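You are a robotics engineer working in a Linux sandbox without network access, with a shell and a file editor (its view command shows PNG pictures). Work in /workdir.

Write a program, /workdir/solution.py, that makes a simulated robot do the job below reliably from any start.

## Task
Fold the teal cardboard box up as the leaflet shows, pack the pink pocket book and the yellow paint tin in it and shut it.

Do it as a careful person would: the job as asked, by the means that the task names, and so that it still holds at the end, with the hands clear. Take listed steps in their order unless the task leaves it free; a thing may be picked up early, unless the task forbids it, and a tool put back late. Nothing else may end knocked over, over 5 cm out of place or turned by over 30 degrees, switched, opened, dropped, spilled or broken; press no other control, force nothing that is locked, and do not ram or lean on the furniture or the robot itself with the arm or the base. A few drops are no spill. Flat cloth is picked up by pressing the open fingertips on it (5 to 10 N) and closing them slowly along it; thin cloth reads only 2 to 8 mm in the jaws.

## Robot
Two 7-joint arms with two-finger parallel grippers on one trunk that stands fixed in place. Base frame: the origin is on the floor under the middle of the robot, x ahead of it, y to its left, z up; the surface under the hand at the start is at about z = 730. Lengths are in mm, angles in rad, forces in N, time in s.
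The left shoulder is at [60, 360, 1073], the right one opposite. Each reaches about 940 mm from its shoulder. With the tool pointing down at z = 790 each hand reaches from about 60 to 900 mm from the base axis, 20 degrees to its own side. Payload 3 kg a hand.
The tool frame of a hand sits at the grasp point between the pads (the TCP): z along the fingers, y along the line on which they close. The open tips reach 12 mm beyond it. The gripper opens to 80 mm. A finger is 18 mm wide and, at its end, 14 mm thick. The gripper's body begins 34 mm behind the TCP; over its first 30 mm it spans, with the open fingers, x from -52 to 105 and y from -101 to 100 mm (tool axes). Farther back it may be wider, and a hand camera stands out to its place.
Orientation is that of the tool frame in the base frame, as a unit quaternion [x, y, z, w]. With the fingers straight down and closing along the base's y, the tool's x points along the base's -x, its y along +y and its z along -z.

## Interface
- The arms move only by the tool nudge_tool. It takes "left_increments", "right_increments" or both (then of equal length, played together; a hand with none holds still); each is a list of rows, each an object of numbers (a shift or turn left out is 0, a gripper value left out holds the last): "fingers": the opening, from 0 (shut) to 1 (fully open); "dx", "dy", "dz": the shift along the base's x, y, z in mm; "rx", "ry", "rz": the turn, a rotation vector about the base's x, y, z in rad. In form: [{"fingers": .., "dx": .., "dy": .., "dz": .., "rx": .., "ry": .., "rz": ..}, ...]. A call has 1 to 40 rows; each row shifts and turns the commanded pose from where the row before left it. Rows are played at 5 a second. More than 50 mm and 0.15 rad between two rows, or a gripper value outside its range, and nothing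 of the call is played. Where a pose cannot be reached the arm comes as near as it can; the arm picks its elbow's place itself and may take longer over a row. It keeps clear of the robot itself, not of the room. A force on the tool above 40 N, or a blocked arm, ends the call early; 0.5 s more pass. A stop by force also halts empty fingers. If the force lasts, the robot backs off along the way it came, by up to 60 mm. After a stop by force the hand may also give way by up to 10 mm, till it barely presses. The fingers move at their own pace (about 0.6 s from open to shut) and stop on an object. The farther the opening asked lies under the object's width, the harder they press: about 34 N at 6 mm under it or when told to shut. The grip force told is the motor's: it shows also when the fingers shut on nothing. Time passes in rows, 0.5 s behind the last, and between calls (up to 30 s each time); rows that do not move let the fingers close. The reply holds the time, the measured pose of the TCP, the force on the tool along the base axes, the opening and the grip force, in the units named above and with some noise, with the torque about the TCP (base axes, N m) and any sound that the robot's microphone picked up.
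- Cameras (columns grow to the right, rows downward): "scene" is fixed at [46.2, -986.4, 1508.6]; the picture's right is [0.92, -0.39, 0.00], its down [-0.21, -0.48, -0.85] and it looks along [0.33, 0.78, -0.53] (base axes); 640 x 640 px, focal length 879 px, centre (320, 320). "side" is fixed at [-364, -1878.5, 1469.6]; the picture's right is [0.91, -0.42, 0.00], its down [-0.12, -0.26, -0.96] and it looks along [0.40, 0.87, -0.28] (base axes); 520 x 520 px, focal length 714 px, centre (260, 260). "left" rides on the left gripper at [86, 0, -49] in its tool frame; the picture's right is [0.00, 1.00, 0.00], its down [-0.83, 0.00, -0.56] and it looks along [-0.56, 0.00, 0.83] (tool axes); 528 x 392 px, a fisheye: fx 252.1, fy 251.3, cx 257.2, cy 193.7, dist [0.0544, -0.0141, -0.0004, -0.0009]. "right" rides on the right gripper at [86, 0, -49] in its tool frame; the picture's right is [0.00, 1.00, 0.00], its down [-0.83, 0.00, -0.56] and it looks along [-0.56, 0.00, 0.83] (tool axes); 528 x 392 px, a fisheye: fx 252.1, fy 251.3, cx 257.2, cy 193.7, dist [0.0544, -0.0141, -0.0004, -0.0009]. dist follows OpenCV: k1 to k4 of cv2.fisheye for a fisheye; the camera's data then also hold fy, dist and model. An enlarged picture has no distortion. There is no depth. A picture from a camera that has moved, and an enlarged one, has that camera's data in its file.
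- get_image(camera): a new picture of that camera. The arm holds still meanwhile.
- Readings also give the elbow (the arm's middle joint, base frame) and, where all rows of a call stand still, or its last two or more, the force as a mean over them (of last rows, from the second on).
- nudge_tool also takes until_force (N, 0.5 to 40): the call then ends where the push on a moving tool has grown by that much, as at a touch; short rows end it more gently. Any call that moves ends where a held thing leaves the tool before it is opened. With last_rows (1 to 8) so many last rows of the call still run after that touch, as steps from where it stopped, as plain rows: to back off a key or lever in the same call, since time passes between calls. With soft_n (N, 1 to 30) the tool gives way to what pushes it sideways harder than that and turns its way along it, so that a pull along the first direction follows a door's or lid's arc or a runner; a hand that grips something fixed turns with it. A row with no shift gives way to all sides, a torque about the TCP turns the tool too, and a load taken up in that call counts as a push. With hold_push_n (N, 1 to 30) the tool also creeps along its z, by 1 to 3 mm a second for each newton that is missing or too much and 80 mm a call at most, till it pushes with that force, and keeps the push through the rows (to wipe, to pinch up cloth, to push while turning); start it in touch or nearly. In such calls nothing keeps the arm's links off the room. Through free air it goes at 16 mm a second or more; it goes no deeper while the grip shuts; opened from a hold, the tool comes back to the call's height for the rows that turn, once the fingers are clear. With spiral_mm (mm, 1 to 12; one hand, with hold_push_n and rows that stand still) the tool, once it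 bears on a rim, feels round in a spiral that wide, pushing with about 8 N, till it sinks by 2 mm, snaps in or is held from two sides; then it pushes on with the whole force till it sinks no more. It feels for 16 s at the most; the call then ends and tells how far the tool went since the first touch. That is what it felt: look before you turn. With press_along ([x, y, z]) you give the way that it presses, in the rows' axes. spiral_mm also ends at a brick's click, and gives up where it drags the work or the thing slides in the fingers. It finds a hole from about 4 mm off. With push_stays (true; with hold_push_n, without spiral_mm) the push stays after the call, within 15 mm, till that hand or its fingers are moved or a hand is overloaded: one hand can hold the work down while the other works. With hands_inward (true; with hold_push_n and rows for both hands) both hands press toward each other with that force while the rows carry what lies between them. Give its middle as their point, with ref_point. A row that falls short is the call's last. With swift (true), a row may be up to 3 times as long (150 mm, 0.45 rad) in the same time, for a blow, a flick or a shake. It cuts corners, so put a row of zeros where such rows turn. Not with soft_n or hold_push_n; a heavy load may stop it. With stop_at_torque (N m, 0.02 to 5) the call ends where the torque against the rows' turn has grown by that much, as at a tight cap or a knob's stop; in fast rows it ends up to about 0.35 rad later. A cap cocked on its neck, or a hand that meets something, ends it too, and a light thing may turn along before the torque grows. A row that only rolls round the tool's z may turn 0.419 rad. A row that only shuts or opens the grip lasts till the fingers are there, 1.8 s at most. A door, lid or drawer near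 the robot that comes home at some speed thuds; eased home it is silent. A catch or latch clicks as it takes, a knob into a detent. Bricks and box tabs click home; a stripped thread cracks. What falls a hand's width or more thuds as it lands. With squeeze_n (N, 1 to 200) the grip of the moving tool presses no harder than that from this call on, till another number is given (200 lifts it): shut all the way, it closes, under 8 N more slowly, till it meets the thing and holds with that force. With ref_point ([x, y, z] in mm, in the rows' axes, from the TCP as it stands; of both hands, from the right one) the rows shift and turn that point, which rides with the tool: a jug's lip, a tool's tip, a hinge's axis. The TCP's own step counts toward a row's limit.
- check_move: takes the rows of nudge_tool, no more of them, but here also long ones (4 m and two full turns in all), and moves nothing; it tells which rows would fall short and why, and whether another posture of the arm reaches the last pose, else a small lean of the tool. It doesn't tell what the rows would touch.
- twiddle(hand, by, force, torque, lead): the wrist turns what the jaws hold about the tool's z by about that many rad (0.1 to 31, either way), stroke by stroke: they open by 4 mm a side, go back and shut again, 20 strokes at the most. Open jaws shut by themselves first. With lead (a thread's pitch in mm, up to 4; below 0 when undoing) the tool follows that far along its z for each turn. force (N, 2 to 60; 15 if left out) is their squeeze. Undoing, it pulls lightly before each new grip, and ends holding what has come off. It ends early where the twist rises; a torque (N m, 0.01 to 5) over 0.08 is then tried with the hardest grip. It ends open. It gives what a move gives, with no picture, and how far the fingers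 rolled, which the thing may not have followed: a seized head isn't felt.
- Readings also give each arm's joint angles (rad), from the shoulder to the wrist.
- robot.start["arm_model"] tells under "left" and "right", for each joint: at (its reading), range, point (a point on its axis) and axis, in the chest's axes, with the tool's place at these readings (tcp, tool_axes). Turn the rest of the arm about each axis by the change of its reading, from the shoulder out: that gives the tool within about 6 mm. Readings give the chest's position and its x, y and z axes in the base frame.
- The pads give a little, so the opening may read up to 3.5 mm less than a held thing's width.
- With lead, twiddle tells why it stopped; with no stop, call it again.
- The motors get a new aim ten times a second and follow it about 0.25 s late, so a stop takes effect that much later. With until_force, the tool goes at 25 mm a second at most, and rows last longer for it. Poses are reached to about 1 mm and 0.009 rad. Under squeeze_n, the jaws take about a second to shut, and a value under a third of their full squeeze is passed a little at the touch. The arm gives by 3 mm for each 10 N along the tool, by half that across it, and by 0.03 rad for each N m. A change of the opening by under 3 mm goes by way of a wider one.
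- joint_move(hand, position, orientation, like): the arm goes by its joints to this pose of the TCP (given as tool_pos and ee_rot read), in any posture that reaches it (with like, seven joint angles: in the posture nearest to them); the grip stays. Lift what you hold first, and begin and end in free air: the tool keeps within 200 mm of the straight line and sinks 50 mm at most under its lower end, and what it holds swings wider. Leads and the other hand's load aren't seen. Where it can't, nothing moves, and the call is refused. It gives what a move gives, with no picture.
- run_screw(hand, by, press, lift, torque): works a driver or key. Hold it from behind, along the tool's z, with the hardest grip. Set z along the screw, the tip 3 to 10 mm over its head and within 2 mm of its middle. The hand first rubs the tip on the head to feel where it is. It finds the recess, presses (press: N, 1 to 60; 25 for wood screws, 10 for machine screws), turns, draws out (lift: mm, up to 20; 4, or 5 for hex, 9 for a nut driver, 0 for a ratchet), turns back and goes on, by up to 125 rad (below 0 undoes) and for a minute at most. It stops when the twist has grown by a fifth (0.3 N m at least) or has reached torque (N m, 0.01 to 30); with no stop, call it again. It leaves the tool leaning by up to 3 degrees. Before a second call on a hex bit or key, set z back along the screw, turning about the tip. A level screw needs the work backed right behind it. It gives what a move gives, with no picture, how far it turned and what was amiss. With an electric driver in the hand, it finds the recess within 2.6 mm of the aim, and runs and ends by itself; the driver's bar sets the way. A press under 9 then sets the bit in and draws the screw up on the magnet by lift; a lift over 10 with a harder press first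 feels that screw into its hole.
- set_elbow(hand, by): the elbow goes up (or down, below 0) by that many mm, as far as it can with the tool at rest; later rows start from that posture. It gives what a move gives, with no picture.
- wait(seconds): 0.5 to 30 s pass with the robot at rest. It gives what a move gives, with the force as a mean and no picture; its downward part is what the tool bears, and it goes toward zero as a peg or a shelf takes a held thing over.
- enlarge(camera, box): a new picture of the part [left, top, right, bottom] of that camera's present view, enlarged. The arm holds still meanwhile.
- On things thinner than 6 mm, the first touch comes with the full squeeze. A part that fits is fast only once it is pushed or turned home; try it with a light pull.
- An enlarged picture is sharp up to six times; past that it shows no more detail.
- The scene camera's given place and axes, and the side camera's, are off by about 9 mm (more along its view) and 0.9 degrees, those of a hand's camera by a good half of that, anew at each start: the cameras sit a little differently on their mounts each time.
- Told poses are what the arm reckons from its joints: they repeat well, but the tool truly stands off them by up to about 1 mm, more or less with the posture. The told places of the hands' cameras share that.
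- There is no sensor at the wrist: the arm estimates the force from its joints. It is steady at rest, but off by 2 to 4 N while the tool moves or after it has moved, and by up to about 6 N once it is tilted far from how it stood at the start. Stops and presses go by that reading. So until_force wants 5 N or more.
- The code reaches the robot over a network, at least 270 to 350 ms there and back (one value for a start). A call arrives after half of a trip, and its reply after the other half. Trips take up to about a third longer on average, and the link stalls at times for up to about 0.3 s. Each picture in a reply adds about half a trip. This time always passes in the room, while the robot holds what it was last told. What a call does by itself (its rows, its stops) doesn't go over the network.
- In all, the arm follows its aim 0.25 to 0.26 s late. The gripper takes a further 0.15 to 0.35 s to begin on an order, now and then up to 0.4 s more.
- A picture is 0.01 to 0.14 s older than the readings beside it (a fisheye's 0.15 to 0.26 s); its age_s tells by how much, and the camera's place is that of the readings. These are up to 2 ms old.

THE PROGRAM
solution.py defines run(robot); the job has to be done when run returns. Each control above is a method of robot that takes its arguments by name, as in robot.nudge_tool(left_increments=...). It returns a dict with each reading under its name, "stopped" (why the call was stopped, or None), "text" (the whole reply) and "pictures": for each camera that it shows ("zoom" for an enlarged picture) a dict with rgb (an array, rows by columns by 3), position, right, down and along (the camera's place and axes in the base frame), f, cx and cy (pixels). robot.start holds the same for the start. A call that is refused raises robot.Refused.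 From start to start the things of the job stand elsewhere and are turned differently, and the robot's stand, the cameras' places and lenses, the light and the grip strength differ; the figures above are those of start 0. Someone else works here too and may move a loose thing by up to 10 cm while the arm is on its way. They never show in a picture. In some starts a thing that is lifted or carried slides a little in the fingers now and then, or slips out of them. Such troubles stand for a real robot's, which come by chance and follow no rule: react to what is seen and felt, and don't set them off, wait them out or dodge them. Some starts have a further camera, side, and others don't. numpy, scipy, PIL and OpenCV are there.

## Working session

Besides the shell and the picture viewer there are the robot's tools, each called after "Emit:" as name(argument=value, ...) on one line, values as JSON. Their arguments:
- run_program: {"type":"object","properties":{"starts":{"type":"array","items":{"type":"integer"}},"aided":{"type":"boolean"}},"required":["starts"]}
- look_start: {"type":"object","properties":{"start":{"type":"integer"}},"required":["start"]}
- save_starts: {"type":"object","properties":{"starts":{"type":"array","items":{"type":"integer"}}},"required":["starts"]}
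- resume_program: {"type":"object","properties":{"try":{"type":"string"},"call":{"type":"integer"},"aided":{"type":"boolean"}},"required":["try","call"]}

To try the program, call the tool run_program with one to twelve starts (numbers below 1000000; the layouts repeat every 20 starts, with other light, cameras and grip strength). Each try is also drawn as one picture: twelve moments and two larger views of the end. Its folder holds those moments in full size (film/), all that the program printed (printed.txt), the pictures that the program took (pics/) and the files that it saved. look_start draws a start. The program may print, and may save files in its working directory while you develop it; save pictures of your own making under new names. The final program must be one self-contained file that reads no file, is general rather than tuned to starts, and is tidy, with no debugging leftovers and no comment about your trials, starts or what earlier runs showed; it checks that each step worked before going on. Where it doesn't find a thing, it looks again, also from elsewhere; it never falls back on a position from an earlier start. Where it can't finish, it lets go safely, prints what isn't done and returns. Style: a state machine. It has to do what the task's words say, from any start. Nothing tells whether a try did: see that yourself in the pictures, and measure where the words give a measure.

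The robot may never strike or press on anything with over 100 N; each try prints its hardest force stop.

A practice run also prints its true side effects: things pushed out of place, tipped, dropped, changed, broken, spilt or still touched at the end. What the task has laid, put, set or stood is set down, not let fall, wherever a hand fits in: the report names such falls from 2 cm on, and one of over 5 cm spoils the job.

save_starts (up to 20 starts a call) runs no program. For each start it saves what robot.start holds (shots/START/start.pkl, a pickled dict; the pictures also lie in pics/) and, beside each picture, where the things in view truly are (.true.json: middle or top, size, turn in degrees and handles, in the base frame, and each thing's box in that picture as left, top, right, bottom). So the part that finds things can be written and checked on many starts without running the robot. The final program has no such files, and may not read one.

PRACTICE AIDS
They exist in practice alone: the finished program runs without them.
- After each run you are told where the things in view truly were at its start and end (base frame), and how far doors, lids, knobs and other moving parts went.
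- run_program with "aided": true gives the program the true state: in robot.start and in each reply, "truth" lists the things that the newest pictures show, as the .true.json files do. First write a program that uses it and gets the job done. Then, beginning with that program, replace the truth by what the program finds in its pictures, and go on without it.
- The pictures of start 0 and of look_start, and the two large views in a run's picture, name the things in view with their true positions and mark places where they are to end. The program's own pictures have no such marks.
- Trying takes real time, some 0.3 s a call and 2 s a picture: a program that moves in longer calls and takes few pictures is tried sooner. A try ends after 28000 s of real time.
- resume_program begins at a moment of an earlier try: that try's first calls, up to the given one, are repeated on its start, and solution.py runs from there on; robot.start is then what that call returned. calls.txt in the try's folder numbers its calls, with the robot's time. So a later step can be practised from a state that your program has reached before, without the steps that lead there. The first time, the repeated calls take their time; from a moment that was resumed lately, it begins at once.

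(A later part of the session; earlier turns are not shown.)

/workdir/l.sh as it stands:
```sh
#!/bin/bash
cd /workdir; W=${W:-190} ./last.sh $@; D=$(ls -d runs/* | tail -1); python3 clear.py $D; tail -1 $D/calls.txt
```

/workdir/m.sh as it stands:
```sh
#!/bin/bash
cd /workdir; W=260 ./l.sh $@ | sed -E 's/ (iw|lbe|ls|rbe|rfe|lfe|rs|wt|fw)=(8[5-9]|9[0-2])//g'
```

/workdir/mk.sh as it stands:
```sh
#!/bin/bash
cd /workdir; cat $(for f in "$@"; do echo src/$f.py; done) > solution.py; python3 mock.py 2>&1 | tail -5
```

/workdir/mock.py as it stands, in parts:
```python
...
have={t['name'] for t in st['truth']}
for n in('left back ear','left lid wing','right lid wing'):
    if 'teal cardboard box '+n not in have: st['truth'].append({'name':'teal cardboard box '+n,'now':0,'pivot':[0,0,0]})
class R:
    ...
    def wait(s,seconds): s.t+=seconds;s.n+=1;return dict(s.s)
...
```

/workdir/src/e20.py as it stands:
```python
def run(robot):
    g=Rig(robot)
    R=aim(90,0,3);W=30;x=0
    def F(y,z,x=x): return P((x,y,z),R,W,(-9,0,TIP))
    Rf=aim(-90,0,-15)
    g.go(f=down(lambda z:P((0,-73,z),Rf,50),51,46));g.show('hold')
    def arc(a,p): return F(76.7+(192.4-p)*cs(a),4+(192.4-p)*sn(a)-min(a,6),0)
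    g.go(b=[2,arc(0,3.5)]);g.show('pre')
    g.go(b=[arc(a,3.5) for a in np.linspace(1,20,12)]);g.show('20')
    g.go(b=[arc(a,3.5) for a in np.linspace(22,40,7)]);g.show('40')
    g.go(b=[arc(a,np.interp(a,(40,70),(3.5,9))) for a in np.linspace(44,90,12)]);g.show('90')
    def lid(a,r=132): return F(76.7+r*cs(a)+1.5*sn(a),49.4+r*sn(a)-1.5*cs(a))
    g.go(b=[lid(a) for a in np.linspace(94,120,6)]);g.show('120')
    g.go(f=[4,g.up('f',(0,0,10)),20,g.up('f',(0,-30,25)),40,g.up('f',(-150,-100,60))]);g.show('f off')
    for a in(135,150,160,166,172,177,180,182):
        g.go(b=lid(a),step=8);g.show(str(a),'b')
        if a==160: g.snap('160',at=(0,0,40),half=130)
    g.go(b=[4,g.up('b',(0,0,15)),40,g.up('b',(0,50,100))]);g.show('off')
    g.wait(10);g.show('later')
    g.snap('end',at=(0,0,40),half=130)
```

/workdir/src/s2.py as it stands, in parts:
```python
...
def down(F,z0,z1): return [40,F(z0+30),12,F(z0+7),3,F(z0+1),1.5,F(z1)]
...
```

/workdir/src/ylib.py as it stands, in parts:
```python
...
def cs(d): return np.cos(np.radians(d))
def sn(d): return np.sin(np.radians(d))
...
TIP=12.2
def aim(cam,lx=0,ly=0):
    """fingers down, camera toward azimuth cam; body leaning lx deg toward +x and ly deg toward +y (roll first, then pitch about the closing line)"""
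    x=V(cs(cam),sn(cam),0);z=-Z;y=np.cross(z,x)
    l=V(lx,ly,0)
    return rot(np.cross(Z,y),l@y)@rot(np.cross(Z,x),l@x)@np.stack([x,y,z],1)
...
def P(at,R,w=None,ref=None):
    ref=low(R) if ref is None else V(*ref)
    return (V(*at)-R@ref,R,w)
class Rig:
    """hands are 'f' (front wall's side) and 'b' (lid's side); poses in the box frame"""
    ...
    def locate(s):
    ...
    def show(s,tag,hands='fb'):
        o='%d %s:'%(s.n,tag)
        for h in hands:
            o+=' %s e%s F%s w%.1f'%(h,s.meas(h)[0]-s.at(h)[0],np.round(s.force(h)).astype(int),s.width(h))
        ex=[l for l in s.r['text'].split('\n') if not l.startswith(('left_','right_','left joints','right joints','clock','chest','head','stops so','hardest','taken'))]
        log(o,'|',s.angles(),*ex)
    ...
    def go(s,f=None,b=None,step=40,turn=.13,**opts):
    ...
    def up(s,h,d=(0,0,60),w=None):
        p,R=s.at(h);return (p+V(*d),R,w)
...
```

Emit:
resume_program(try="055_start16", call=110, aided=true)

```text
start 16: the program ran to its end; ended at 395 s after 20 calls; force stops 0; side effects: none; picture: runs/056_start16/film.png
truly, at the start (base frame, mm): teal cardboard box middle [464.0, -48.0, 731.0], turned 3.0 degrees; pink pocket book middle [451.0, 388.0, 740.0], turned 88.0 degrees; teal cardboard box inside top [464.0, -47.0, 733.0], turned 3.0 degrees; yellow paint tin middle [569.0, 335.0, 739.0], turned -33.0 degrees; teal cardboard box right front ear middle [574.0, -145.0, 731.0], turned to -0.0 degrees (shut 90.0, open 0.0); teal cardboard box front wall middle [469.0, -149.0, 731.0], turned to -0.0 degrees (shut 90.0, open 0.0); teal cardboard box wall top middle [470.0, -176.0, 731.0], turned to -0.0 degrees (shut 90.0, open 0.0); teal cardboard box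 inner wall middle [472.0, -203.0, 731.0], turned to 0.0 degrees (shut 90.0, open 0.0); teal cardboard box right side middle [569.0, -43.0, 731.0], turned to -0.0 degrees (shut 90.0, open 0.0); teal cardboard box left front ear middle [364.0, -156.0, 731.0], turned to -0.0 degrees (shut 90.0, open 0.0); teal cardboard box left side middle [358.0, -54.0, 731.0], turned to -0.0 degrees (shut 90.0, open 0.0); teal cardboard box right back ear middle [564.0, 57.0, 731.0], turned to 0.0 degrees (shut 90.0, open 0.0); teal cardboard box back wall middle [459.0, 52.0, 731.0], turned to -0.0 degrees (shut 90.0, open 0.0); teal cardboard box lid flap middle [449.0, 239.0, 731.0], turned to 0.0 degrees (shut 90.0, open 0.0); box leaflet middle [810.0, -33.0, 863.0], turned -80.0 degrees; teal cardboard box lid middle [454.0, 148.0, 731.0], turned to 0.0 degrees (shut 90.0, open 0.0)
truly, at the end (base frame, mm): teal cardboard box middle [492.0, -50.0, 732.0], turned 4.0 degrees; pink pocket book middle [451.0, 388.0, 740.0], turned 88.0 degrees; yellow paint tin middle [569.0, 335.0, 739.0], turned -33.0 degrees; teal cardboard box wall top middle [497.0, -124.0, 780.0], turned to 87.2 degrees (shut 90.0, open 0.0); teal cardboard box inner wall middle [497.0, -120.0, 756.0], turned to 92.0 degrees (shut 90.0, open 0.0); teal cardboard box left side middle [410.0, -56.0, 756.0], turned to 89.1 degrees (shut 90.0, open 0.0); teal cardboard box front wall middle [498.0, -127.0, 756.0], turned to 89.4 degrees (shut 90.0, open 0.0); teal cardboard box right side middle [573.0, -44.0, 756.0], turned to 89.1 degrees (shut 90.0, open 0.0); teal cardboard box left back ear middle [431.0, 21.0, 756.0], turned to 85.2 degrees (shut 90.0, open 0.0); teal cardboard box right back ear middle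 [541.0, 29.0, 756.0], turned to 86.5 degrees (shut 90.0, open 0.0); teal cardboard box back wall middle [484.0, 50.0, 732.0], turned to -0.0 degrees (shut 90.0, open 0.0); teal cardboard box lid middle [477.0, 146.0, 731.0], turned to 0.0 degrees (shut 90.0, open 0.0); teal cardboard box left lid wing middle [401.0, 143.0, 750.0], turned to 93.0 degrees (shut 90.0, open 0.0); teal cardboard box right lid wing middle [553.0, 154.0, 750.0], turned to 92.8 degrees (shut 90.0, open 0.0); teal cardboard box lid flap middle [472.0, 213.0, 751.0], turned to 100.8 degrees (shut 90.0, open 0.0); box leaflet middle [812.0, -33.0, 863.0], turned -80.0 degrees
truly, parts that move: teal cardboard box right front ear turns from 90 (shut) to 0 (open) degrees: -0 at the start, -0 to -0 on the way, -0 at the end; teal cardboard box front wall turns from 90 (shut) to 0 (open) degrees: -0 at the start, -0 to 89.9 on the way, 89.4 at the end; teal cardboard box wall top turns from 90 (shut) to 0 (open) degrees: -0 at the start, -0 to 87.2 on the way, 87.2 at the end; teal cardboard box inner wall turns from 90 (shut) to 0 (open) degrees: 0 at the start, 0 to 92 on the way, 92 at the end; teal cardboard box right side turns from 90 (shut) to 0 (open) degrees: -0 at the start, -0 to 89.1 on the way, 89.1 at the end; teal cardboard box left front ear turns from 90 (shut) to 0 (open) degrees: -0 at the start, -0 to -0 on the way, -0 at the end; teal cardboard box left side turns from 90 (shut) to 0 (open) degrees: -0 at the start, -0 to 89.1 on the way, 89.1 at the end; teal cardboard box right back ear turns from 90 (shut) to 0 (open) degrees: 0 at the start, 0 to 86.5 on the way, 86.5 at the end
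```

```bash
cd /workdir; ./m.sh 2 600
```

```text
runs/056_start16
1 hold: f e[1. 0.2 5.1] F[-1 -1 15] w49.7 b e[-0.3 0.2 0.5] F[1 1 0] w30.5 | box [0 0 2] y4 t0 llw=93 lf=101 rlw=93
2 pre: f e[1.1 0. 5.1] F[-1 -2 15] w49.7 b e[-0.1 2.7 0.8] F[1 9 1] w30.5 | box [0 0 2] y4 t0 llw=93 lf=107 rlw=93
3 20: f e[ 1.2 -0.2 5. ] F[-1 -1 15] w49.7 b e[-0.5 -0.6 0.8] F[ 2 2 -1] w30.5 | box [ 0 -1 2] y4 t0 llw=93 lf=101 rlw=93
4 40: f e[ 1.3 -0.2 5. ] F[-1 -2 14] w49.7 b e[-1. 0.4 1.1] F[ 1 3 -2] w30.5 | box [ 0 -1 2] y4 t0 llw=93 lf=101 rlw=93
5 90: f e[ 1.3 -0.2 5. ] F[-1 -1 15] w49.7 b e[ 0. -0.7 1.5] F[ 2 1 -1] w30.5 | box [ 0 -1 2] y4 t0 llw=93 lf=101 rlw=93
6 120: f e[ 1.3 -0.2 5. ] F[-1 -1 15] w49.7 b e[-0.1 -1.1 1. ] F[2 2 0] w30.5 | box [ 0 -1 2] y4 t0 llw=93 lf=101 rlw=93
7 f off: f e[ 0.7 -1.2 -0.4] F[ 1 0 -1] w49.9 b e[ 0.2 -0.2 1.2] F[0 1 0] w30.5 | box [0 0 2] y4 t0 llw=93 lf=101 rlw=93
8 135: b e[0.3 0.1 0.8] F[1 2 0] w30.5 | box [0 0 2] y4 t0 llw=93 lf=101 rlw=93
9 150: b e[-0.3 0.1 1.3] F[1 1 0] w30.5 | box [0 0 2] y4 t0 llw=93 lf=101 rlw=93
10 160: b e[-0.5 -0.7 1.9] F[0 0 1] w30.5 | box [0 0 2] y4 t0 llw=93 lf=101 rlw=93
13 166: b e[-0.8 0.1 1. ] F[1 1 1] w30.5 | box [0 0 2] y4 t0 llw=93 lf=101 rlw=93
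14 172: b e[-0.2 -0.3 1.5] F[ 2 2 -1] w30.5 | box [0 0 2] y4 t0 llw=93 lf=101 rlw=93
15 177: b e[-0.6 -0.1 1.6] F[2 3 0] w30.5 | box [0 0 2] y4 t0 llw=93 lf=101 rlw=93
16 180: b e[-0.5 0.3 1.4] F[2 0 0] w30.5 | box [0 0 2] y4 t0 llw=93 lf=101 rlw=93
17 182: b e[-0.2 -0. 1.7] F[1 1 0] w30.5 | box [0 0 2] y4 t0 llw=93 lf=101 rlw=93
18 off: f e[ 1.2 -0.8 -0.3] F[0 0 1] w49.9 b e[-0.4 0. 1.4] F[ 1 1 -2] w30.5 | box [0 0 2] y4 t0 llw=93 lf=101 rlw=93
19 later: f e[ 1.2 -0.9 -0.3] F[0 0 0] w49.9 b e[-0.4 -0.2 1.2] F[ 0 1 -1] w30.5 | box [0 0 2] y4 t0 llw=93 lf=101 rlw=93
runs/056_start16 min 34 block wrist call 6 []
130 394.2 s enlarge
```

```bash
cd /workdir; python3 - <<'E'
s=open('src/e20.py').read()
a=s.index("    g.go(b=[2,arc(0");b=s.index("    def lid(")
s=s[:a]+'''    def G(t,w,d=22):
        Q=aim(90,0,-t/2);return P((-76,76.7+150*cs(t)-(d+9)*sn(t),1.5+150*sn(t)+(d+9)*cs(t)),Q,w,(0,0,3))
    g.go(b=[g.up('b',(0,5,60)),G(0,26,65),15,G(0,26)]+[G(0,0)]*5,squeeze_n=15);g.show('pinch')
    g.go(b=[G(t,0) for t in np.linspace(3,42,12)]);g.show('42')
    g.go(b=[G(t,0) for t in np.linspace(38,20,5)]+[G(20,26)]*4+[15,G(20,26,70)]);g.show('rest')
    def arc(a,p): return F(76.7+(192.4-p)*cs(a),1.5+191*sn(a)-14,0)
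    g.go(b=[F(290,150),arc(17,-12),5,arc(17,0),40]+[arc(a,0) for a in np.linspace(20,90,20)]);g.show('90')
'''+s[b:]
open('src/e20.py','w').write(s)
E
FROM=055:4 GAP=30 ./mk.sh ylib s2 s3 e20
```

```text
mock ok, 49 s 
[0.02, 0.5, 0.74, 2.08, -0.46, 0.7, -0.45] [-1.67, 0.37, 1.76, 2.99, -0.43, 0.24, -1.12]
```

Emit:
resume_program(try="055_start16", call=110, aided=true)

```text
start 16: the program ran to its end; ended at 402 s after 20 calls; force stops 0; side effects: none; picture: runs/057_start16/film.png
truly, at the start (base frame, mm): teal cardboard box middle [464.0, -48.0, 731.0], turned 3.0 degrees; pink pocket book middle [451.0, 388.0, 740.0], turned 88.0 degrees; teal cardboard box inside top [464.0, -47.0, 733.0], turned 3.0 degrees; yellow paint tin middle [569.0, 335.0, 739.0], turned -33.0 degrees; teal cardboard box right front ear middle [574.0, -145.0, 731.0], turned to -0.0 degrees (shut 90.0, open 0.0); teal cardboard box front wall middle [469.0, -149.0, 731.0], turned to -0.0 degrees (shut 90.0, open 0.0); teal cardboard box wall top middle [470.0, -176.0, 731.0], turned to -0.0 degrees (shut 90.0, open 0.0); teal cardboard box inner wall middle [472.0, -203.0, 731.0], turned to 0.0 degrees (shut 90.0, open 0.0); teal cardboard box right side middle [569.0, -43.0, 731.0], turned to -0.0 degrees (shut 90.0, open 0.0); teal cardboard box left front ear middle [364.0, -156.0, 731.0], turned to -0.0 degrees (shut 90.0, open 0.0); teal cardboard box left side middle [358.0, -54.0, 731.0], turned to -0.0 degrees (shut 90.0, open 0.0); teal cardboard box right back ear middle [564.0, 57.0, 731.0], turned to 0.0 degrees (shut 90.0, open 0.0); teal cardboard box back wall middle [459.0, 52.0, 731.0], turned to -0.0 degrees (shut 90.0, open 0.0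); teal cardboard box lid flap middle [449.0, 239.0, 731.0], turned to 0.0 degrees (shut 90.0, open 0.0); box leaflet middle [810.0, -33.0, 863.0], turned -80.0 degrees; teal cardboard box lid middle [454.0, 148.0, 731.0], turned to 0.0 degrees (shut 90.0, open 0.0)
truly, at the end (base frame, mm): teal cardboard box middle [492.0, -50.0, 731.0], turned 4.0 degrees; pink pocket book middle [451.0, 388.0, 740.0], turned 88.0 degrees; yellow paint tin middle [569.0, 335.0, 739.0], turned -33.0 degrees; teal cardboard box wall top middle [497.0, -123.0, 780.0], turned to 87.3 degrees (shut 90.0, open 0.0); teal cardboard box inner wall middle [497.0, -119.0, 756.0], turned to 91.9 degrees (shut 90.0, open 0.0); teal cardboard box left side middle [410.0, -56.0, 756.0], turned to 89.1 degrees (shut 90.0, open 0.0); teal cardboard box front wall middle [498.0, -126.0, 756.0], turned to 89.4 degrees (shut 90.0, open 0.0); teal cardboard box right side middle [574.0, -44.0, 756.0], turned to 89.1 degrees (shut 90.0, open 0.0); teal cardboard box left back ear middle [432.0, 22.0, 756.0], turned to 85.2 degrees (shut 90.0, open 0.0); teal cardboard box right back ear middle [541.0, 29.0, 756.0], turned to 86.5 degrees (shut 90.0, open 0.0); teal cardboard box back wall middle [484.0, 51.0, 734.0], turned to 6.7 degrees (shut 90.0, open 0.0); teal cardboard box lid middle [477.0, 146.0, 744.0], turned to -1.3 degrees (shut 90.0, open 0.0); teal cardboard box left lid wing middle [400.0, 141.0, 762.0], turned to 89.8 degrees (shut 90.0, open 0.0); teal cardboard box right lid wing middle [553.0, 152.0, 762.0], turned to 92.8 degrees (shut 90.0, open 0.0); teal cardboard box lid flap middle [473.0, 211.0, 769.0], turned to 100.9 degrees (shut 90.0, open 0.0); box leaflet middle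 [812.0, -33.0, 863.0], turned -80.0 degrees
truly, parts that move: teal cardboard box right front ear turns from 90 (shut) to 0 (open) degrees: -0 at the start, -0 to -0 on the way, -0 at the end; teal cardboard box front wall turns from 90 (shut) to 0 (open) degrees: -0 at the start, -0 to 90.6 on the way, 89.4 at the end; teal cardboard box wall top turns from 90 (shut) to 0 (open) degrees: -0 at the start, -0 to 87.3 on the way, 87.3 at the end; teal cardboard box inner wall turns from 90 (shut) to 0 (open) degrees: 0 at the start, 0 to 91.9 on the way, 91.9 at the end; teal cardboard box right side turns from 90 (shut) to 0 (open) degrees: -0 at the start, -0 to 89.1 on the way, 89.1 at the end; teal cardboard box left front ear turns from 90 (shut) to 0 (open) degrees: -0 at the start, -0 to -0 on the way, -0 at the end; teal cardboard box left side turns from 90 (shut) to 0 (open) degrees: -0 at the start, -0 to 89.1 on the way, 89.1 at the end; teal cardboard box right back ear turns from 90 (shut) to 0 (open) degrees: 0 at the start, 0 to 86.5 on the way, 86.5 at the end
```

```bash
cd /workdir; ./m.sh 2 600
```

```text
runs/057_start16
1 hold: f e[1. 0.2 5.1] F[-1 -1 15] w49.7 b e[-0.3 0.2 0.5] F[1 1 0] w30.5 | box [0 0 2] y4 t0 llw=93 lf=101 rlw=93
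2 pinch: f e[1.1 0.2 5.1] F[-1 0 16] w49.7 b e[-0.5 0.1 1. ] F[1 0 1] w2.6 | box [0 0 2] y4 t0 llw=90 lf=101 rlw=93
3 42: f e[ 1.3 -0.7 5.3] F[ 0 -4 14] w49.7 b e[-1.1 1.8 0.5] F[0 4 1] w2.9 | box [0 0 4] y4 t2 bw=32 llw=90 l=8 lf=101 rlw=93
4 rest: f e[1.8 0.3 5.3] F[ 0 -1 14] w49.7 b e[-0.6 0.3 0.6] F[ 1 1 -1] w25.9 | box [1 1 1] y4 t0 bw=6 llw=90 l=-1 lf=101 rlw=93
5 90: f e[1.8 0.3 5.2] F[ 0 0 17] w49.7 b e[-1. 0.4 0.7] F[ 1 0 -2] w30.0 | box [1 1 1] y4 t0 bw=7 llw=90 l=-1 lf=101 rlw=93
6 120: f e[1.8 0.3 5.3] F[-1 1 16] w49.7 b e[-1. 0.4 1. ] F[ 2 1 -1] w30.0 | box [1 1 1] y4 t0 bw=7 llw=90 l=-1 lf=101 rlw=93
7 f off: f e[ 0.7 -1. -0.7] F[0 1 0] w49.9 b e[-0.4 0.8 0. ] F[2 1 0] w30.0 | box [0 0 1] y4 t0 bw=7 llw=90 l=-1 lf=101 rlw=93
8 135: b e[-0.5 0. 1.1] F[ 1 2 -1] w30.0 | box [0 0 1] y4 t0 bw=7 llw=90 l=-1 lf=101 rlw=93
9 150: b e[-0.9 0.4 0.5] F[1 1 0] w30.0 | box [0 0 1] y4 t0 bw=7 llw=90 l=-1 lf=101 rlw=93
10 160: b e[-0.6 0.3 1.4] F[1 3 0] w30.0 | box [0 0 1] y4 t0 bw=7 llw=90 l=-1 lf=101 rlw=93
13 166: b e[-1.1 0.1 1.1] F[0 1 2] w30.0 | box [0 0 1] y4 t0 bw=7 llw=90 l=-1 lf=101 rlw=93
14 172: b e[-0.6 0.8 0.4] F[2 1 1] w30.0 | box [0 0 1] y4 t0 bw=7 llw=90 l=-1 lf=101 rlw=93
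15 177: b e[-1.1 0.7 1.1] F[ 1 1 -1] w30.0 | box [0 0 1] y4 t0 bw=7 llw=90 l=-1 lf=101 rlw=93
16 180: b e[-0. 0.7 0.7] F[ 2 2 -1] w30.0 | box [0 0 1] y4 t0 bw=7 llw=90 l=-1 lf=101 rlw=93
17 182: b e[-1.1 -0.7 1. ] F[ 1 2 -1] w30.0 | box [0 0 1] y4 t0 bw=7 llw=90 l=-1 lf=101 rlw=93
18 off: f e[ 1.3 -0.9 -0.5] F[0 1 0] w49.9 b e[-1.1 0.8 0.3] F[ 1 3 -1] w30.0 | box [0 0 1] y4 t0 bw=7 llw=90 l=-1 lf=101 rlw=93
19 later: f e[ 0.9 -0.6 -0. ] F[0 1 0] w49.9 b e[-1.1 0.4 0.6] F[-1 1 0] w30.0 | box [0 0 1] y4 t0 bw=7 llw=90 l=-1 lf=101 rlw=93
runs/057_start16 min 36 block wrist call 6 []
130 401.9 s enlarge
```

```bash
cd /workdir; python3 - <<'E'
s=open('src/e20.py').read()
s=s.replace("np.linspace(3,42,12)","np.linspace(3,62,16)").replace("np.linspace(38,20,5)]+[G(20,26)]*4+[15,G(20,26,70)]","np.linspace(56,32,5)]+[G(32,26)]*4+[15,G(32,26,70)]").replace("aim(90,0,-t/2)","aim(90,0,-t*.55)")
s=s.replace("arc(17,-12),5,arc(17,0),40]+[arc(a,0) for a in np.linspace(20,90,20)]","arc(14,-12),5,arc(14,0),40]+[arc(a,0) for a in np.linspace(17,90,20)]").replace("g.show('90')","g.show('90')\n    if g.a('back wall')<70: return")
s=s.replace("76.7+150*cs(t)","76.7+153*cs(t)").replace("1.5+150*sn(t)","1.5+(153+t/30)*sn(t)")
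open('src/e20.py','w').write(s)
E
FROM=055:4 GAP=30 ./mk.sh ylib s2 s3 e20
```

```text
mock ok, 21 s 
[-0.18, 0.25, 0.81, 2.29, -0.23, 0.66, -0.7] [-0.4, 0.6, 0.73, 2.41, -0.52, 0.25, -0.91]
```

Emit:
resume_program(try="055_start16", call=110, aided=true)

```text
start 16: the program ran to its end; ended at 403 s after 20 calls; force stops 0; side effects: none; picture: runs/058_start16/film.png
truly, at the start (base frame, mm): teal cardboard box middle [464.0, -48.0, 731.0], turned 3.0 degrees; pink pocket book middle [451.0, 388.0, 740.0], turned 88.0 degrees; teal cardboard box inside top [464.0, -47.0, 733.0], turned 3.0 degrees; yellow paint tin middle [569.0, 335.0, 739.0], turned -33.0 degrees; teal cardboard box right front ear middle [574.0, -145.0, 731.0], turned to -0.0 degrees (shut 90.0, open 0.0); teal cardboard box front wall middle [469.0, -149.0, 731.0], turned to -0.0 degrees (shut 90.0, open 0.0); teal cardboard box wall top middle [470.0, -176.0, 731.0], turned to -0.0 degrees (shut 90.0, open 0.0); teal cardboard box inner wall middle [472.0, -203.0, 731.0], turned to 0.0 degrees (shut 90.0, open 0.0); teal cardboard box right side middle [569.0, -43.0, 731.0], turned to -0.0 degrees (shut 90.0, open 0.0); teal cardboard box left front ear middle [364.0, -156.0, 731.0], turned to -0.0 degrees (shut 90.0, open 0.0); teal cardboard box left side middle [358.0, -54.0, 731.0], turned to -0.0 degrees (shut 90.0, open 0.0); teal cardboard box right back ear middle [564.0, 57.0, 731.0], turned to 0.0 degrees (shut 90.0, open 0.0); teal cardboard box back wall middle [459.0, 52.0, 731.0], turned to -0.0 degrees (shut 90.0, open 0.0); teal cardboard box lid flap middle [449.0, 239.0, 731.0], turned to 0.0 degrees (shut 90.0, open 0.0); box leaflet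 middle [810.0, -33.0, 863.0], turned -80.0 degrees; teal cardboard box lid middle [454.0, 148.0, 731.0], turned to 0.0 degrees (shut 90.0, open 0.0)
truly, at the end (base frame, mm): teal cardboard box middle [503.0, -247.0, 731.0], turned 5.0 degrees; pink pocket book middle [451.0, 388.0, 740.0], turned 88.0 degrees; teal cardboard box inside top [503.0, -245.0, 733.0], turned 5.0 degrees; yellow paint tin middle [569.0, 335.0, 739.0], turned -33.0 degrees; teal cardboard box lid flap middle [484.0, -27.0, 855.0], turned to 93.1 degrees (shut 90.0, open 0.0); teal cardboard box lid middle [488.0, -72.0, 798.0], turned to 7.3 degrees (shut 90.0, open 0.0); teal cardboard box right lid wing middle [565.0, -73.0, 814.0], turned to 92.7 degrees (shut 90.0, open 0.0); teal cardboard box left lid wing middle [412.0, -87.0, 814.0], turned to 89.8 degrees (shut 90.0, open 0.0); teal cardboard box left side middle [422.0, -254.0, 756.0], turned to 89.1 degrees (shut 90.0, open 0.0); teal cardboard box left back ear middle [442.0, -177.0, 756.0], turned to 85.7 degrees (shut 90.0, open 0.0); teal cardboard box left front ear middle [457.0, -325.0, 756.0], turned to 89.6 degrees (shut 90.0, open 0.0); teal cardboard box back wall middle [495.0, -150.0, 743.0], turned to 29.2 degrees (shut 90.0, open 0.0); teal cardboard box right back ear middle [552.0, -168.0, 756.0], turned to 86.9 degrees (shut 90.0, open 0.0); teal cardboard box wall top middle [510.0, -320.0, 780.0], turned to 87.3 degrees (shut 90.0, open 0.0); teal cardboard box inner wall middle [509.0, -317.0, 756.0], turned to 91.8 degrees (shut 90.0, open 0.0); teal cardboard box front wall middle [510.0, -324.0, 756.0], turned to 89.4 degrees (shut 90.0, open 0.0)
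truly, parts that move: teal cardboard box right front ear turns from 90 (shut) to 0 (open) degrees: -0 at the start, -0 to -0 on the way, -0 at the end; teal cardboard box front wall turns from 90 (shut) to 0 (open) degrees: -0 at the start, -0 to 90.5 on the way, 89.4 at the end; teal cardboard box wall top turns from 90 (shut) to 0 (open) degrees: -0 at the start, -0 to 87.4 on the way, 87.3 at the end; teal cardboard box inner wall turns from 90 (shut) to 0 (open) degrees: 0 at the start, 0 to 91.8 on the way, 91.8 at the end; teal cardboard box right side turns from 90 (shut) to 0 (open) degrees: -0 at the start, -0 to 89.1 on the way, 89.1 at the end; teal cardboard box left front ear turns from 90 (shut) to 0 (open) degrees: -0 at the start, -0 to 89.6 on the way, 89.6 at the end; teal cardboard box left side turns from 90 (shut) to 0 (open) degrees: -0 at the start, -0 to 89.1 on the way, 89.1 at the end; teal cardboard box right back ear turns from 90 (shut) to 0 (open) degrees: 0 at the start, 0 to 90 on the way, 86.9 at the end
```

```bash
cd /workdir; ./m.sh 2 600
```

```text
runs/058_start16
1 hold: f e[0.6 0.1 5.1] F[-2 -2 16] w49.4 b e[-0.3 0.2 0.5] F[1 1 0] w30.5 | box [0 0 1] y4 t0 llw=93 lf=101 rlw=93
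2 pinch: f e[0.8 0.3 5. ] F[-3 -1 15] w49.7 b e[-0.4 0.2 0.7] F[1 0 1] w2.9 | box [0 0 1] y4 t0 llw=90 lf=101 rlw=93
3 42: f e[ 1.2 -0.5 5.3] F[ 0 -3 14] w49.7 b e[-0.5 0.9 0.5] F[1 4 0] w2.9 | box [0 0 4] y4 t2 bw=55 llw=90 l=6 lf=101 rlw=93
4 rest: f e[1.5 0.5 5.3] F[ 0 1 15] w49.7 b e[-0.5 0.1 0.3] F[1 2 0] w25.9 | box [1 1 2] y4 t0 bw=16 llw=90 l=-1 lf=101 rlw=93
5 90: f e[ 1.5 -0.1 5.2] F[-1 -1 14] w49.7 b e[-0.7 0.2 0.2] F[ 1 1 -1] w30.0 | box [1 1 3] y4 t1 bw=82 llw=90 l=11 lf=101 rlw=93
6 120: f e[ 1.4 -0.2 5.2] F[-2 -1 14] w49.7 b e[-0.1 1. 0.7] F[0 2 1] w30.0 | box [1 1 3] y4 t1 bw=90 llw=90 l=28 lf=101 rlw=93
7 f off: f e[ 0.7 -0.7 -0.8] F[1 1 1] w49.9 b e[0.1 0.5 0.4] F[2 1 0] w30.0 | box [ -1 -194 1] y4 t0 bw=39 llw=90 l=10 lf=101 rlw=93
8 135: b e[0.7 0.4 1.3] F[1 4 1] w30.0 | box [ -3 -205 1] y4 t0 bw=37 llw=90 l=10 lf=114 rlw=93
9 150: b e[0.7 0.5 1.1] F[2 2 0] w30.0 | box [ -1 -207 2] y5 t1 bw=30 llw=90 l=9 lf=141 rlw=93
10 160: b e[0.2 0.5 0.6] F[0 2 0] w30.0 | box [ -1 -207 1] y5 t0 bw=30 llw=90 l=9 lf=101 rlw=93
13 166: b e[-0.6 0.3 0.7] F[1 2 2] w30.0 | box [ -1 -207 2] y6 t0 bw=30 llw=90 l=8 lf=101 rlw=93
14 172: b e[0.5 0.6 0.5] F[ 0 -1 1] w30.0 | box [ -1 -207 5] y6 t3 bw=29 llw=90 l=8 lf=101 rlw=93
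15 177: b e[-0.2 0.3 0.9] F[1 0 0] w30.0 | box [ -1 -206 9] y6 t6 bw=29 llw=90 l=8 lf=101 rlw=93
16 180: b e[0.2 0.6 1.3] F[ 0 1 -1] w30.0 | box [ -1 -206 12] y6 t8 bw=29 llw=90 l=8 lf=101 rlw=93
17 182: b e[0.6 0.4 1.5] F[ 1 1 -2] w30.0 | box [ -1 -206 14] y6 t9 bw=29 llw=90 l=8 lf=101 rlw=93
18 off: f e[ 1.2 -0.6 -0.6] F[ 0 -1 0] w49.9 b e[-0.3 0.2 0.8] F[ 1 1 -1] w30.0 | box [ -3 -197 1] y5 t0 bw=29 llw=90 l=7 lf=93 rlw=93
19 later: f e[ 1.1 -0.5 -0.6] F[0 1 1] w49.9 b e[-0.3 0.2 0.7] F[0 1 0] w30.0 | box [ -3 -197 1] y5 t0 bw=29 llw=90 l=7 lf=93 rlw=93
runs/058_start16 min 36 wrist bulge call 3 []
130 402.4 s enlarge
```

```bash
cd /workdir; python3 - <<'E'
s=open('src/e20.py').read()
s=s.replace("Rf=aim(-90,0,-15)","Rf=aim(-90,0,-8)").replace("P((0,-73,z),Rf,50),51,46)","P((-96,-80.5,z),Rf,78,(0,0,TIP)),51,44)")
a=s.index("    g.go(f=[4,g.up('f'");b=s.index("    for a in(135")
l=s[a:b];s=s[:a]+s[b:]
s=s.replace("g.go(b=lid(a),step=8)","g.go(b=lid(a,np.interp(a,(120,150),(132,105))),step=8)")
s=s.replace("    g.wait(10)",l.replace("(-150,-100,60)","(-30,-130,60)")+"    g.wait(10)")
open('src/e20.py','w').write(s)
E
sed -i "s/for n in('left back ear'/for t in st['truth']:\n    if t['name'].endswith('back wall') and os.environ.get('BW'): t['now']=90\nfor n in('left back ear'/" mock.py
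BW=1 FROM=055:4 GAP=30 ./mk.sh ylib s2 s3 e20
```

```text
mock ok, 50 s c3 22 wrist/wrist; c8 23 block/body; c9 8 block/body; c11 3 block/body; c12 -1 block/body; c13 -3 block/body; c14 -3 block/body; c15 -3 block/body; c16 -3 block/body
[-0.01, 0.43, 0.73, 2.15, -0.4, 0.66, -0.51] [-1.77, 0.25, 1.84, 2.94, -0.35, 0.29, -1.23]
```

```bash
cd /workdir; sed -i 's/W=30;x=0/W=30;x=28/; s/191\*sn(a)-14,0)/191*sn(a)-14)/; s/(-30,-130,60)/(110,-130,60)/' src/e20.py; BW=1 FROM=055:4 GAP=15 ./mk.sh ylib s2 s3 e20
```

```text
mock ok, 50 s c12 15 block/body; c13 13 block/body; c14 14 block/body; c15 14 block/body; c16 13 block/body
[-0.0, 0.48, 0.7, 2.07, -0.41, 0.7, -0.54] [-0.87, 0.39, 0.97, 2.49, -0.42, 0.46, -1.2]
```

Emit:
resume_program(try="055_start16", call=110, aided=true)

```text
start 16: the program ran to its end; ended at 403 s after 20 calls; force stops 0; side effects: bx lid is still touched; picture: runs/059_start16/film.png
truly, at the start (base frame, mm): teal cardboard box middle [464.0, -48.0, 731.0], turned 3.0 degrees; pink pocket book middle [451.0, 388.0, 740.0], turned 88.0 degrees; teal cardboard box inside top [464.0, -47.0, 733.0], turned 3.0 degrees; yellow paint tin middle [569.0, 335.0, 739.0], turned -33.0 degrees; teal cardboard box right front ear middle [574.0, -145.0, 731.0], turned to -0.0 degrees (shut 90.0, open 0.0); teal cardboard box front wall middle [469.0, -149.0, 731.0], turned to -0.0 degrees (shut 90.0, open 0.0); teal cardboard box wall top middle [470.0, -176.0, 731.0], turned to -0.0 degrees (shut 90.0, open 0.0); teal cardboard box inner wall middle [472.0, -203.0, 731.0], turned to 0.0 degrees (shut 90.0, open 0.0); teal cardboard box right side middle [569.0, -43.0, 731.0], turned to -0.0 degrees (shut 90.0, open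 0.0); teal cardboard box left front ear middle [364.0, -156.0, 731.0], turned to -0.0 degrees (shut 90.0, open 0.0); teal cardboard box left side middle [358.0, -54.0, 731.0], turned to -0.0 degrees (shut 90.0, open 0.0); teal cardboard box right back ear middle [564.0, 57.0, 731.0], turned to 0.0 degrees (shut 90.0, open 0.0); teal cardboard box back wall middle [459.0, 52.0, 731.0], turned to -0.0 degrees (shut 90.0, open 0.0); teal cardboard box lid flap middle [449.0, 239.0, 731.0], turned to 0.0 degrees (shut 90.0, open 0.0); box leaflet middle [810.0, -33.0, 863.0], turned -80.0 degrees; teal cardboard box lid middle [454.0, 148.0, 731.0], turned to 0.0 degrees (shut 90.0, open 0.0)
truly, at the end (base frame, mm): teal cardboard box middle [493.0, -53.0, 731.0], turned 4.0 degrees; pink pocket book middle [451.0, 388.0, 740.0], turned 88.0 degrees; teal cardboard box inside top [493.0, -51.0, 733.0], turned 4.0 degrees; yellow paint tin middle [569.0, 335.0, 739.0], turned -33.0 degrees; teal cardboard box lid flap middle [493.0, -55.0, 878.0], turned to 100.6 degrees (shut 90.0, open 0.0); teal cardboard box lid middle [490.0, 0.0, 834.0], turned to 58.5 degrees (shut 90.0, open 0.0); teal cardboard box right lid wing middle [567.0, -12.0, 826.0], turned to 92.6 degrees (shut 90.0, open 0.0); teal cardboard box left lid wing middle [414.0, -21.0, 826.0], turned to 89.7 degrees (shut 90.0, open 0.0); teal cardboard box right back ear middle [543.0, 24.0, 756.0], turned to 87.9 degrees (shut 90.0, open 0.0); teal cardboard box back wall middle [488.0, 33.0, 754.0], turned to 67.1 degrees (shut 90.0, open 0.0); teal cardboard box right side middle [575.0, -48.0, 756.0], turned to 89.4 degrees (shut 90.0, open 0.0); teal cardboard box wall top middle [498.0, -127.0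, 780.0], turned to 87.2 degrees (shut 90.0, open 0.0); teal cardboard box left back ear middle [434.0, 17.0, 756.0], turned to 87.9 degrees (shut 90.0, open 0.0); teal cardboard box front wall middle [498.0, -130.0, 756.0], turned to 89.4 degrees (shut 90.0, open 0.0); teal cardboard box inner wall middle [498.0, -123.0, 756.0], turned to 91.9 degrees (shut 90.0, open 0.0); teal cardboard box left side middle [412.0, -58.0, 756.0], turned to 89.4 degrees (shut 90.0, open 0.0)
truly, parts that move: teal cardboard box right front ear turns from 90 (shut) to 0 (open) degrees: -0 at the start, -0 to -0 on the way, -0 at the end; teal cardboard box front wall turns from 90 (shut) to 0 (open) degrees: -0 at the start, -0 to 90.5 on the way, 89.4 at the end; teal cardboard box wall top turns from 90 (shut) to 0 (open) degrees: -0 at the start, -0 to 87.2 on the way, 87.2 at the end; teal cardboard box inner wall turns from 90 (shut) to 0 (open) degrees: 0 at the start, 0 to 91.9 on the way, 91.9 at the end; teal cardboard box right side turns from 90 (shut) to 0 (open) degrees: -0 at the start, -0 to 89.4 on the way, 89.4 at the end; teal cardboard box left front ear turns from 90 (shut) to 0 (open) degrees: -0 at the start, -0 to 89.6 on the way, 89.6 at the end; teal cardboard box left side turns from 90 (shut) to 0 (open) degrees: -0 at the start, -0 to 89.4 on the way, 89.4 at the end; teal cardboard box right back ear turns from 90 (shut) to 0 (open) degrees: 0 at the start, 0 to 90.1 on the way, 87.9 at the end
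```

```bash
cd /workdir; ./m.sh 2 600
```

```text
runs/059_start16
1 hold: f e[ 0.9 -0. 5.2] F[-5 0 17] w77.0 b e[0. 0. 0.8] F[1 0 0] w30.5 | box [0 0 2] y4 t0 llw=93 lf=101 rlw=93
2 pinch: f e[ 0.8 -0. 5.2] F[-2 1 15] w77.5 b e[-0.6 0.1 1.3] F[1 1 0] w2.6 | box [0 0 2] y4 t0 llw=90 lf=101 rlw=93
3 42: f e[ 1.4 -0.1 5.2] F[-1 -3 14] w77.5 b e[-0.8 1.3 0.3] F[-2 5 1] w2.9 | box [0 0 4] y4 t2 bw=54 llw=90 l=6 lf=101 rlw=93
4 rest: f e[1.6 0.6 5.2] F[-1 0 14] w77.8 b e[-0.8 0.3 1.1] F[2 2 0] w25.9 | box [2 1 2] y4 t0 bw=16 llw=90 l=-1 lf=101 rlw=93
5 90: f e[1.7 0.1 5.1] F[-2 0 12] w77.8 b e[-0.6 0.3 0.4] F[0 3 0] w30.0 | box [1 0 3] y4 t1 bw=82 llw=90 l=11 lf=101 rlw=93
6 120: f e[ 2. -0.2 5.2] F[-2 -2 12] w77.8 b e[-0.7 -0.1 -0.1] F[ 2 0 -1] w30.0 | box [1 0 3] y4 t1 bw=90 llw=90 l=28 lf=101 rlw=93
7 135: b e[0.1 0.1 0.8] F[2 1 1] w30.0 | box [1 0 1] y4 t0 bw=90 llw=90 l=44 lf=101 rlw=93
8 150: b e[-0.9 -0.5 0.6] F[1 3 0] w30.0 | box [1 0 1] y4 t0 bw=90 llw=90 l=60 lf=101 rlw=93
9 160: b e[-0. -0. 0.4] F[2 1 1] w30.0 | box [1 0 1] y4 t0 bw=90 llw=90 l=70 lf=101 rlw=93
12 166: b e[ 0.4 -0.2 0.5] F[1 2 1] w29.8 | box [1 0 1] y4 t0 bw=90 llw=90 l=75 lf=101 rlw=93
13 172: b e[-0.1 -0.8 0.8] F[ 1 2 -1] w30.0 | box [1 0 2] y4 t0 bw=90 llw=90 l=81 lf=101 rlw=93
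14 177: b e[-0.1 0.3 0.8] F[1 2 2] w30.0 | box [1 0 1] y4 t0 bw=90 llw=90 l=87 lf=101 rlw=93
15 180: b e[-0.6 -0.6 1.1] F[2 0 3] w30.0 | box [1 0 1] y4 t0 bw=90 llw=90 l=90 lf=101 rlw=93
16 182: b e[-0.7 -0.5 1.5] F[2 1 2] w30.0 | box [1 0 1] y4 t0 bw=90 llw=90 l=92 lf=101 rlw=93
17 off: f e[1.8 0.4 5.4] F[-1 -1 12] w77.8 b e[-0.1 -0.3 -0. ] F[ 1 1 -2] w30.0 | box [1 0 2] y4 t0 bw=68 llw=90 l=58 lf=101 rlw=93
18 f off: f e[ 0.8 -0.7 0.3] F[1 1 1] w78.0 b e[-0.3 -0.7 0.2] F[-1 2 0] w30.0 | box [ 1 -3 1] y4 t0 bw=67 llw=90 l=58 lf=101 rlw=93
19 later: f e[ 0.3 -0.6 0. ] F[0 1 0] w78.0 b e[-0.3 -0.7 0.1] F[-1 2 0] w30.0 | box [ 1 -3 1] y4 t0 bw=67 llw=90 l=58 lf=101 rlw=93
runs/059_start16 min 12 body block call 16 []
130 402.6 s enlarge
```

View /workdir/tmp/a.png

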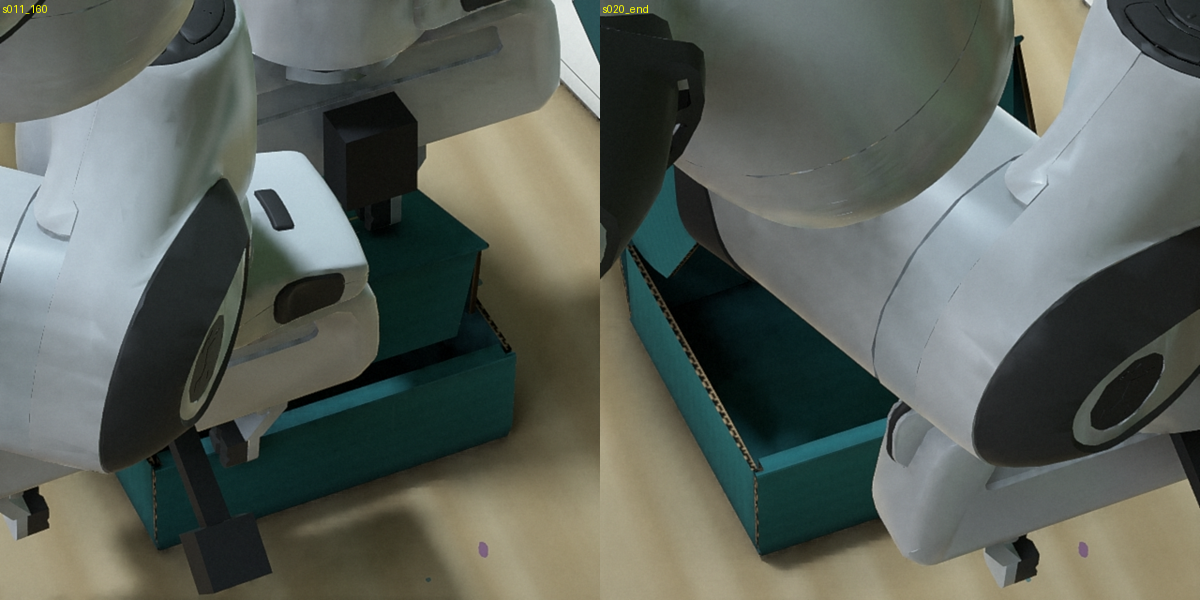

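```bash
cd /workdir; cat > src/e21.py <<'E'
def run(robot):
    g=Rig(robot)
    R=aim(90,0,3);W=30
    g.go(b=[g.up('b',(0,10,20)),P((-25,320,70),R,W)])
    def F(y,z,x=-25): return P((x,y,z),R,W,(-9,0,TIP))
    def at(a,H,L,ov=9,p=0,**k):
        if a<87: return F(H[0]+(L-p)*cs(a)+1.5*sn(a),max(2.5,H[1]+(L-p)*sn(a)-1.5*cs(a)-ov),**k)
        return F(H[0]+(L-ov)*cs(a)+1.5*sn(a),H[1]+(L-ov)*sn(a)-1.5*cs(a),**k)
    H=(267.6,1.5)
    g.go(b=[at(44,H,40,p=-8),3,at(44,H,40),40]+[at(a,H,40) for a in np.linspace(50,157,18)]);g.show('over')
    g.wait(6)
    Rf=aim(-90,0,-8)
    g.go(b=[at(a,H,40) for a in np.linspace(150,80,8)]+[F(280,70)],f=[4,g.up('f',(0,0,12)),40,g.up('f',(0,0,80)),P((-96,-80,85),Rf,78)]);g.show('rest')
    g.locate()
    g.go(f=down(lambda z:P((-96,-80.5,z),Rf,78,(0,0,TIP)),51,44));g.show('hold')
    def G(t,w,d=22):
        Q=aim(90,0,-t*.55);return P((-76,76.7+153*cs(t)-(d+9)*sn(t),1.5+(153+t/30)*sn(t)+(d+9)*cs(t)),Q,w,(0,0,3))
    g.go(b=[G(0,26,65),15,G(0,26)]+[G(0,0)]*5,squeeze_n=15);g.show('pinch')
    g.go(b=[G(t,0) for t in np.linspace(3,62,16)]);g.show('62')
    g.go(b=[G(t,0) for t in np.linspace(56,32,5)]+[G(32,26)]*4+[15,G(32,26,70)]);g.show('rest')
    def arc(a,p): return F(76.7+(192.4-p)*cs(a),1.5+191*sn(a)-14,28)
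    g.go(b=[F(290,150,28),arc(14,-12),5,arc(14,0),40]+[arc(a,0) for a in np.linspace(17,90,20)]);g.show('90')
    def lid(a,back=0):
        r=np.interp(a,(120,150),(132,105));return F(76.7+back+r*cs(a)+1.5*sn(a),49.4+r*sn(a)-1.5*cs(a),28)
    g.go(b=[lid(a) for a in np.linspace(94,160,16)]);g.show('160')
    for a,k in((160,7),(164,7),(168,7),(172,5),(177,0),(180,-2),(182,-2),(184,-2)):
        g.go(b=lid(a,k),step=4);g.show(str(a),'b')
    g.go(b=[4,g.up('b',(0,0,15)),40,g.up('b',(0,50,100))]);g.show('off')
E
FROM=054:15 GAP=12 ./mk.sh ylib s2 s3 e21
```

```text
mock ok, 56 s 
[-0.0, 0.48, 0.7, 2.08, -0.42, 0.69, -0.54] [-0.22, 0.38, 0.6, 2.67, -0.61, 0.14, -0.7]
```

Emit:
resume_program(try="054_start16", call=106, aided=true)

```text
start 16: the program ran to its end; ended at 386 s after 21 calls; force stops 7, the hardest at 49 N; side effects: bx roll is still touched; bx lid is still touched; bx flap is still touched; picture: runs/060_start16/film.png
truly, at the start (base frame, mm): teal cardboard box middle [464.0, -48.0, 731.0], turned 3.0 degrees; pink pocket book middle [451.0, 388.0, 740.0], turned 88.0 degrees; teal cardboard box inside top [464.0, -47.0, 733.0], turned 3.0 degrees; yellow paint tin middle [569.0, 335.0, 739.0], turned -33.0 degrees; teal cardboard box right front ear middle [574.0, -145.0, 731.0], turned to -0.0 degrees (shut 90.0, open 0.0); teal cardboard box front wall middle [469.0, -149.0, 731.0], turned to -0.0 degrees (shut 90.0, open 0.0); teal cardboard box wall top middle [470.0, -176.0, 731.0], turned to -0.0 degrees (shut 90.0, open 0.0); teal cardboard box inner wall middle [472.0, -203.0, 731.0], turned to 0.0 degrees (shut 90.0, open 0.0); teal cardboard box right side middle [569.0, -43.0, 731.0], turned to -0.0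 degrees (shut 90.0, open 0.0); teal cardboard box left front ear middle [364.0, -156.0, 731.0], turned to -0.0 degrees (shut 90.0, open 0.0); teal cardboard box left side middle [358.0, -54.0, 731.0], turned to -0.0 degrees (shut 90.0, open 0.0); teal cardboard box right back ear middle [564.0, 57.0, 731.0], turned to 0.0 degrees (shut 90.0, open 0.0); teal cardboard box back wall middle [459.0, 52.0, 731.0], turned to -0.0 degrees (shut 90.0, open 0.0); teal cardboard box lid flap middle [449.0, 239.0, 731.0], turned to 0.0 degrees (shut 90.0, open 0.0); box leaflet middle [810.0, -33.0, 863.0], turned -80.0 degrees; teal cardboard box lid middle [454.0, 148.0, 731.0], turned to 0.0 degrees (shut 90.0, open 0.0)
truly, at the end (base frame, mm): teal cardboard box middle [502.0, -61.0, 731.0], turned 0.0 degrees; pink pocket book middle [451.0, 388.0, 740.0], turned 88.0 degrees; yellow paint tin middle [569.0, 335.0, 739.0], turned -33.0 degrees; teal cardboard box lid middle [502.0, -53.0, 799.0], turned to 73.5 degrees (shut 90.0, open 0.0); teal cardboard box right lid wing middle [578.0, -61.0, 783.0], turned to 92.7 degrees (shut 90.0, open 0.0); teal cardboard box lid flap middle [502.0, -126.0, 800.0], turned to 92.8 degrees (shut 90.0, open 0.0); teal cardboard box right side middle [584.0, -61.0, 756.0], turned to 89.8 degrees (shut 90.0, open 0.0); teal cardboard box wall top middle [502.0, -134.0, 779.0], turned to 94.9 degrees (shut 90.0, open 0.0); teal cardboard box left lid wing middle [425.0, -61.0, 783.0], turned to 89.4 degrees (shut 90.0, open 0.0); teal cardboard box left side middle [420.0, -61.0, 756.0], turned to 89.8 degrees (shut 90.0, open 0.0); teal cardboard box front wall middle [502.0, -138.0, 756.0], turned to 89.4 degrees (shut 90.0,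 open 0.0); teal cardboard box right back ear middle [557.0, 13.0, 756.0], turned to 89.8 degrees (shut 90.0, open 0.0); teal cardboard box back wall middle [502.0, 16.0, 756.0], turned to 90.3 degrees (shut 90.0, open 0.0); teal cardboard box left back ear middle [447.0, 13.0, 756.0], turned to 89.8 degrees (shut 90.0, open 0.0); box leaflet middle [812.0, -33.0, 863.0], turned -80.0 degrees; purple sample album middle [737.0, -402.0, 730.0], turned -90.0 degrees
truly, parts that move: teal cardboard box right front ear turns from 90 (shut) to 0 (open) degrees: -0 at the start, -0 to -0 on the way, -0 at the end; teal cardboard box front wall turns from 90 (shut) to 0 (open) degrees: -0 at the start, -0 to 90.6 on the way, 89.4 at the end; teal cardboard box wall top turns from 90 (shut) to 0 (open) degrees: -0 at the start, -0 to 94.9 on the way, 94.9 at the end; teal cardboard box inner wall turns from 90 (shut) to 0 (open) degrees: 0 at the start, 0 to 0 on the way, 0 at the end; teal cardboard box right side turns from 90 (shut) to 0 (open) degrees: -0 at the start, -0 to 89.8 on the way, 89.8 at the end; teal cardboard box left front ear turns from 90 (shut) to 0 (open) degrees: -0 at the start, -0 to -0 on the way, -0 at the end; teal cardboard box left side turns from 90 (shut) to 0 (open) degrees: -0 at the start, -0 to 89.8 on the way, 89.8 at the end; teal cardboard box right back ear turns from 90 (shut) to 0 (open) degrees: 0 at the start, 0 to 94.7 on the way, 89.8 at the end
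```

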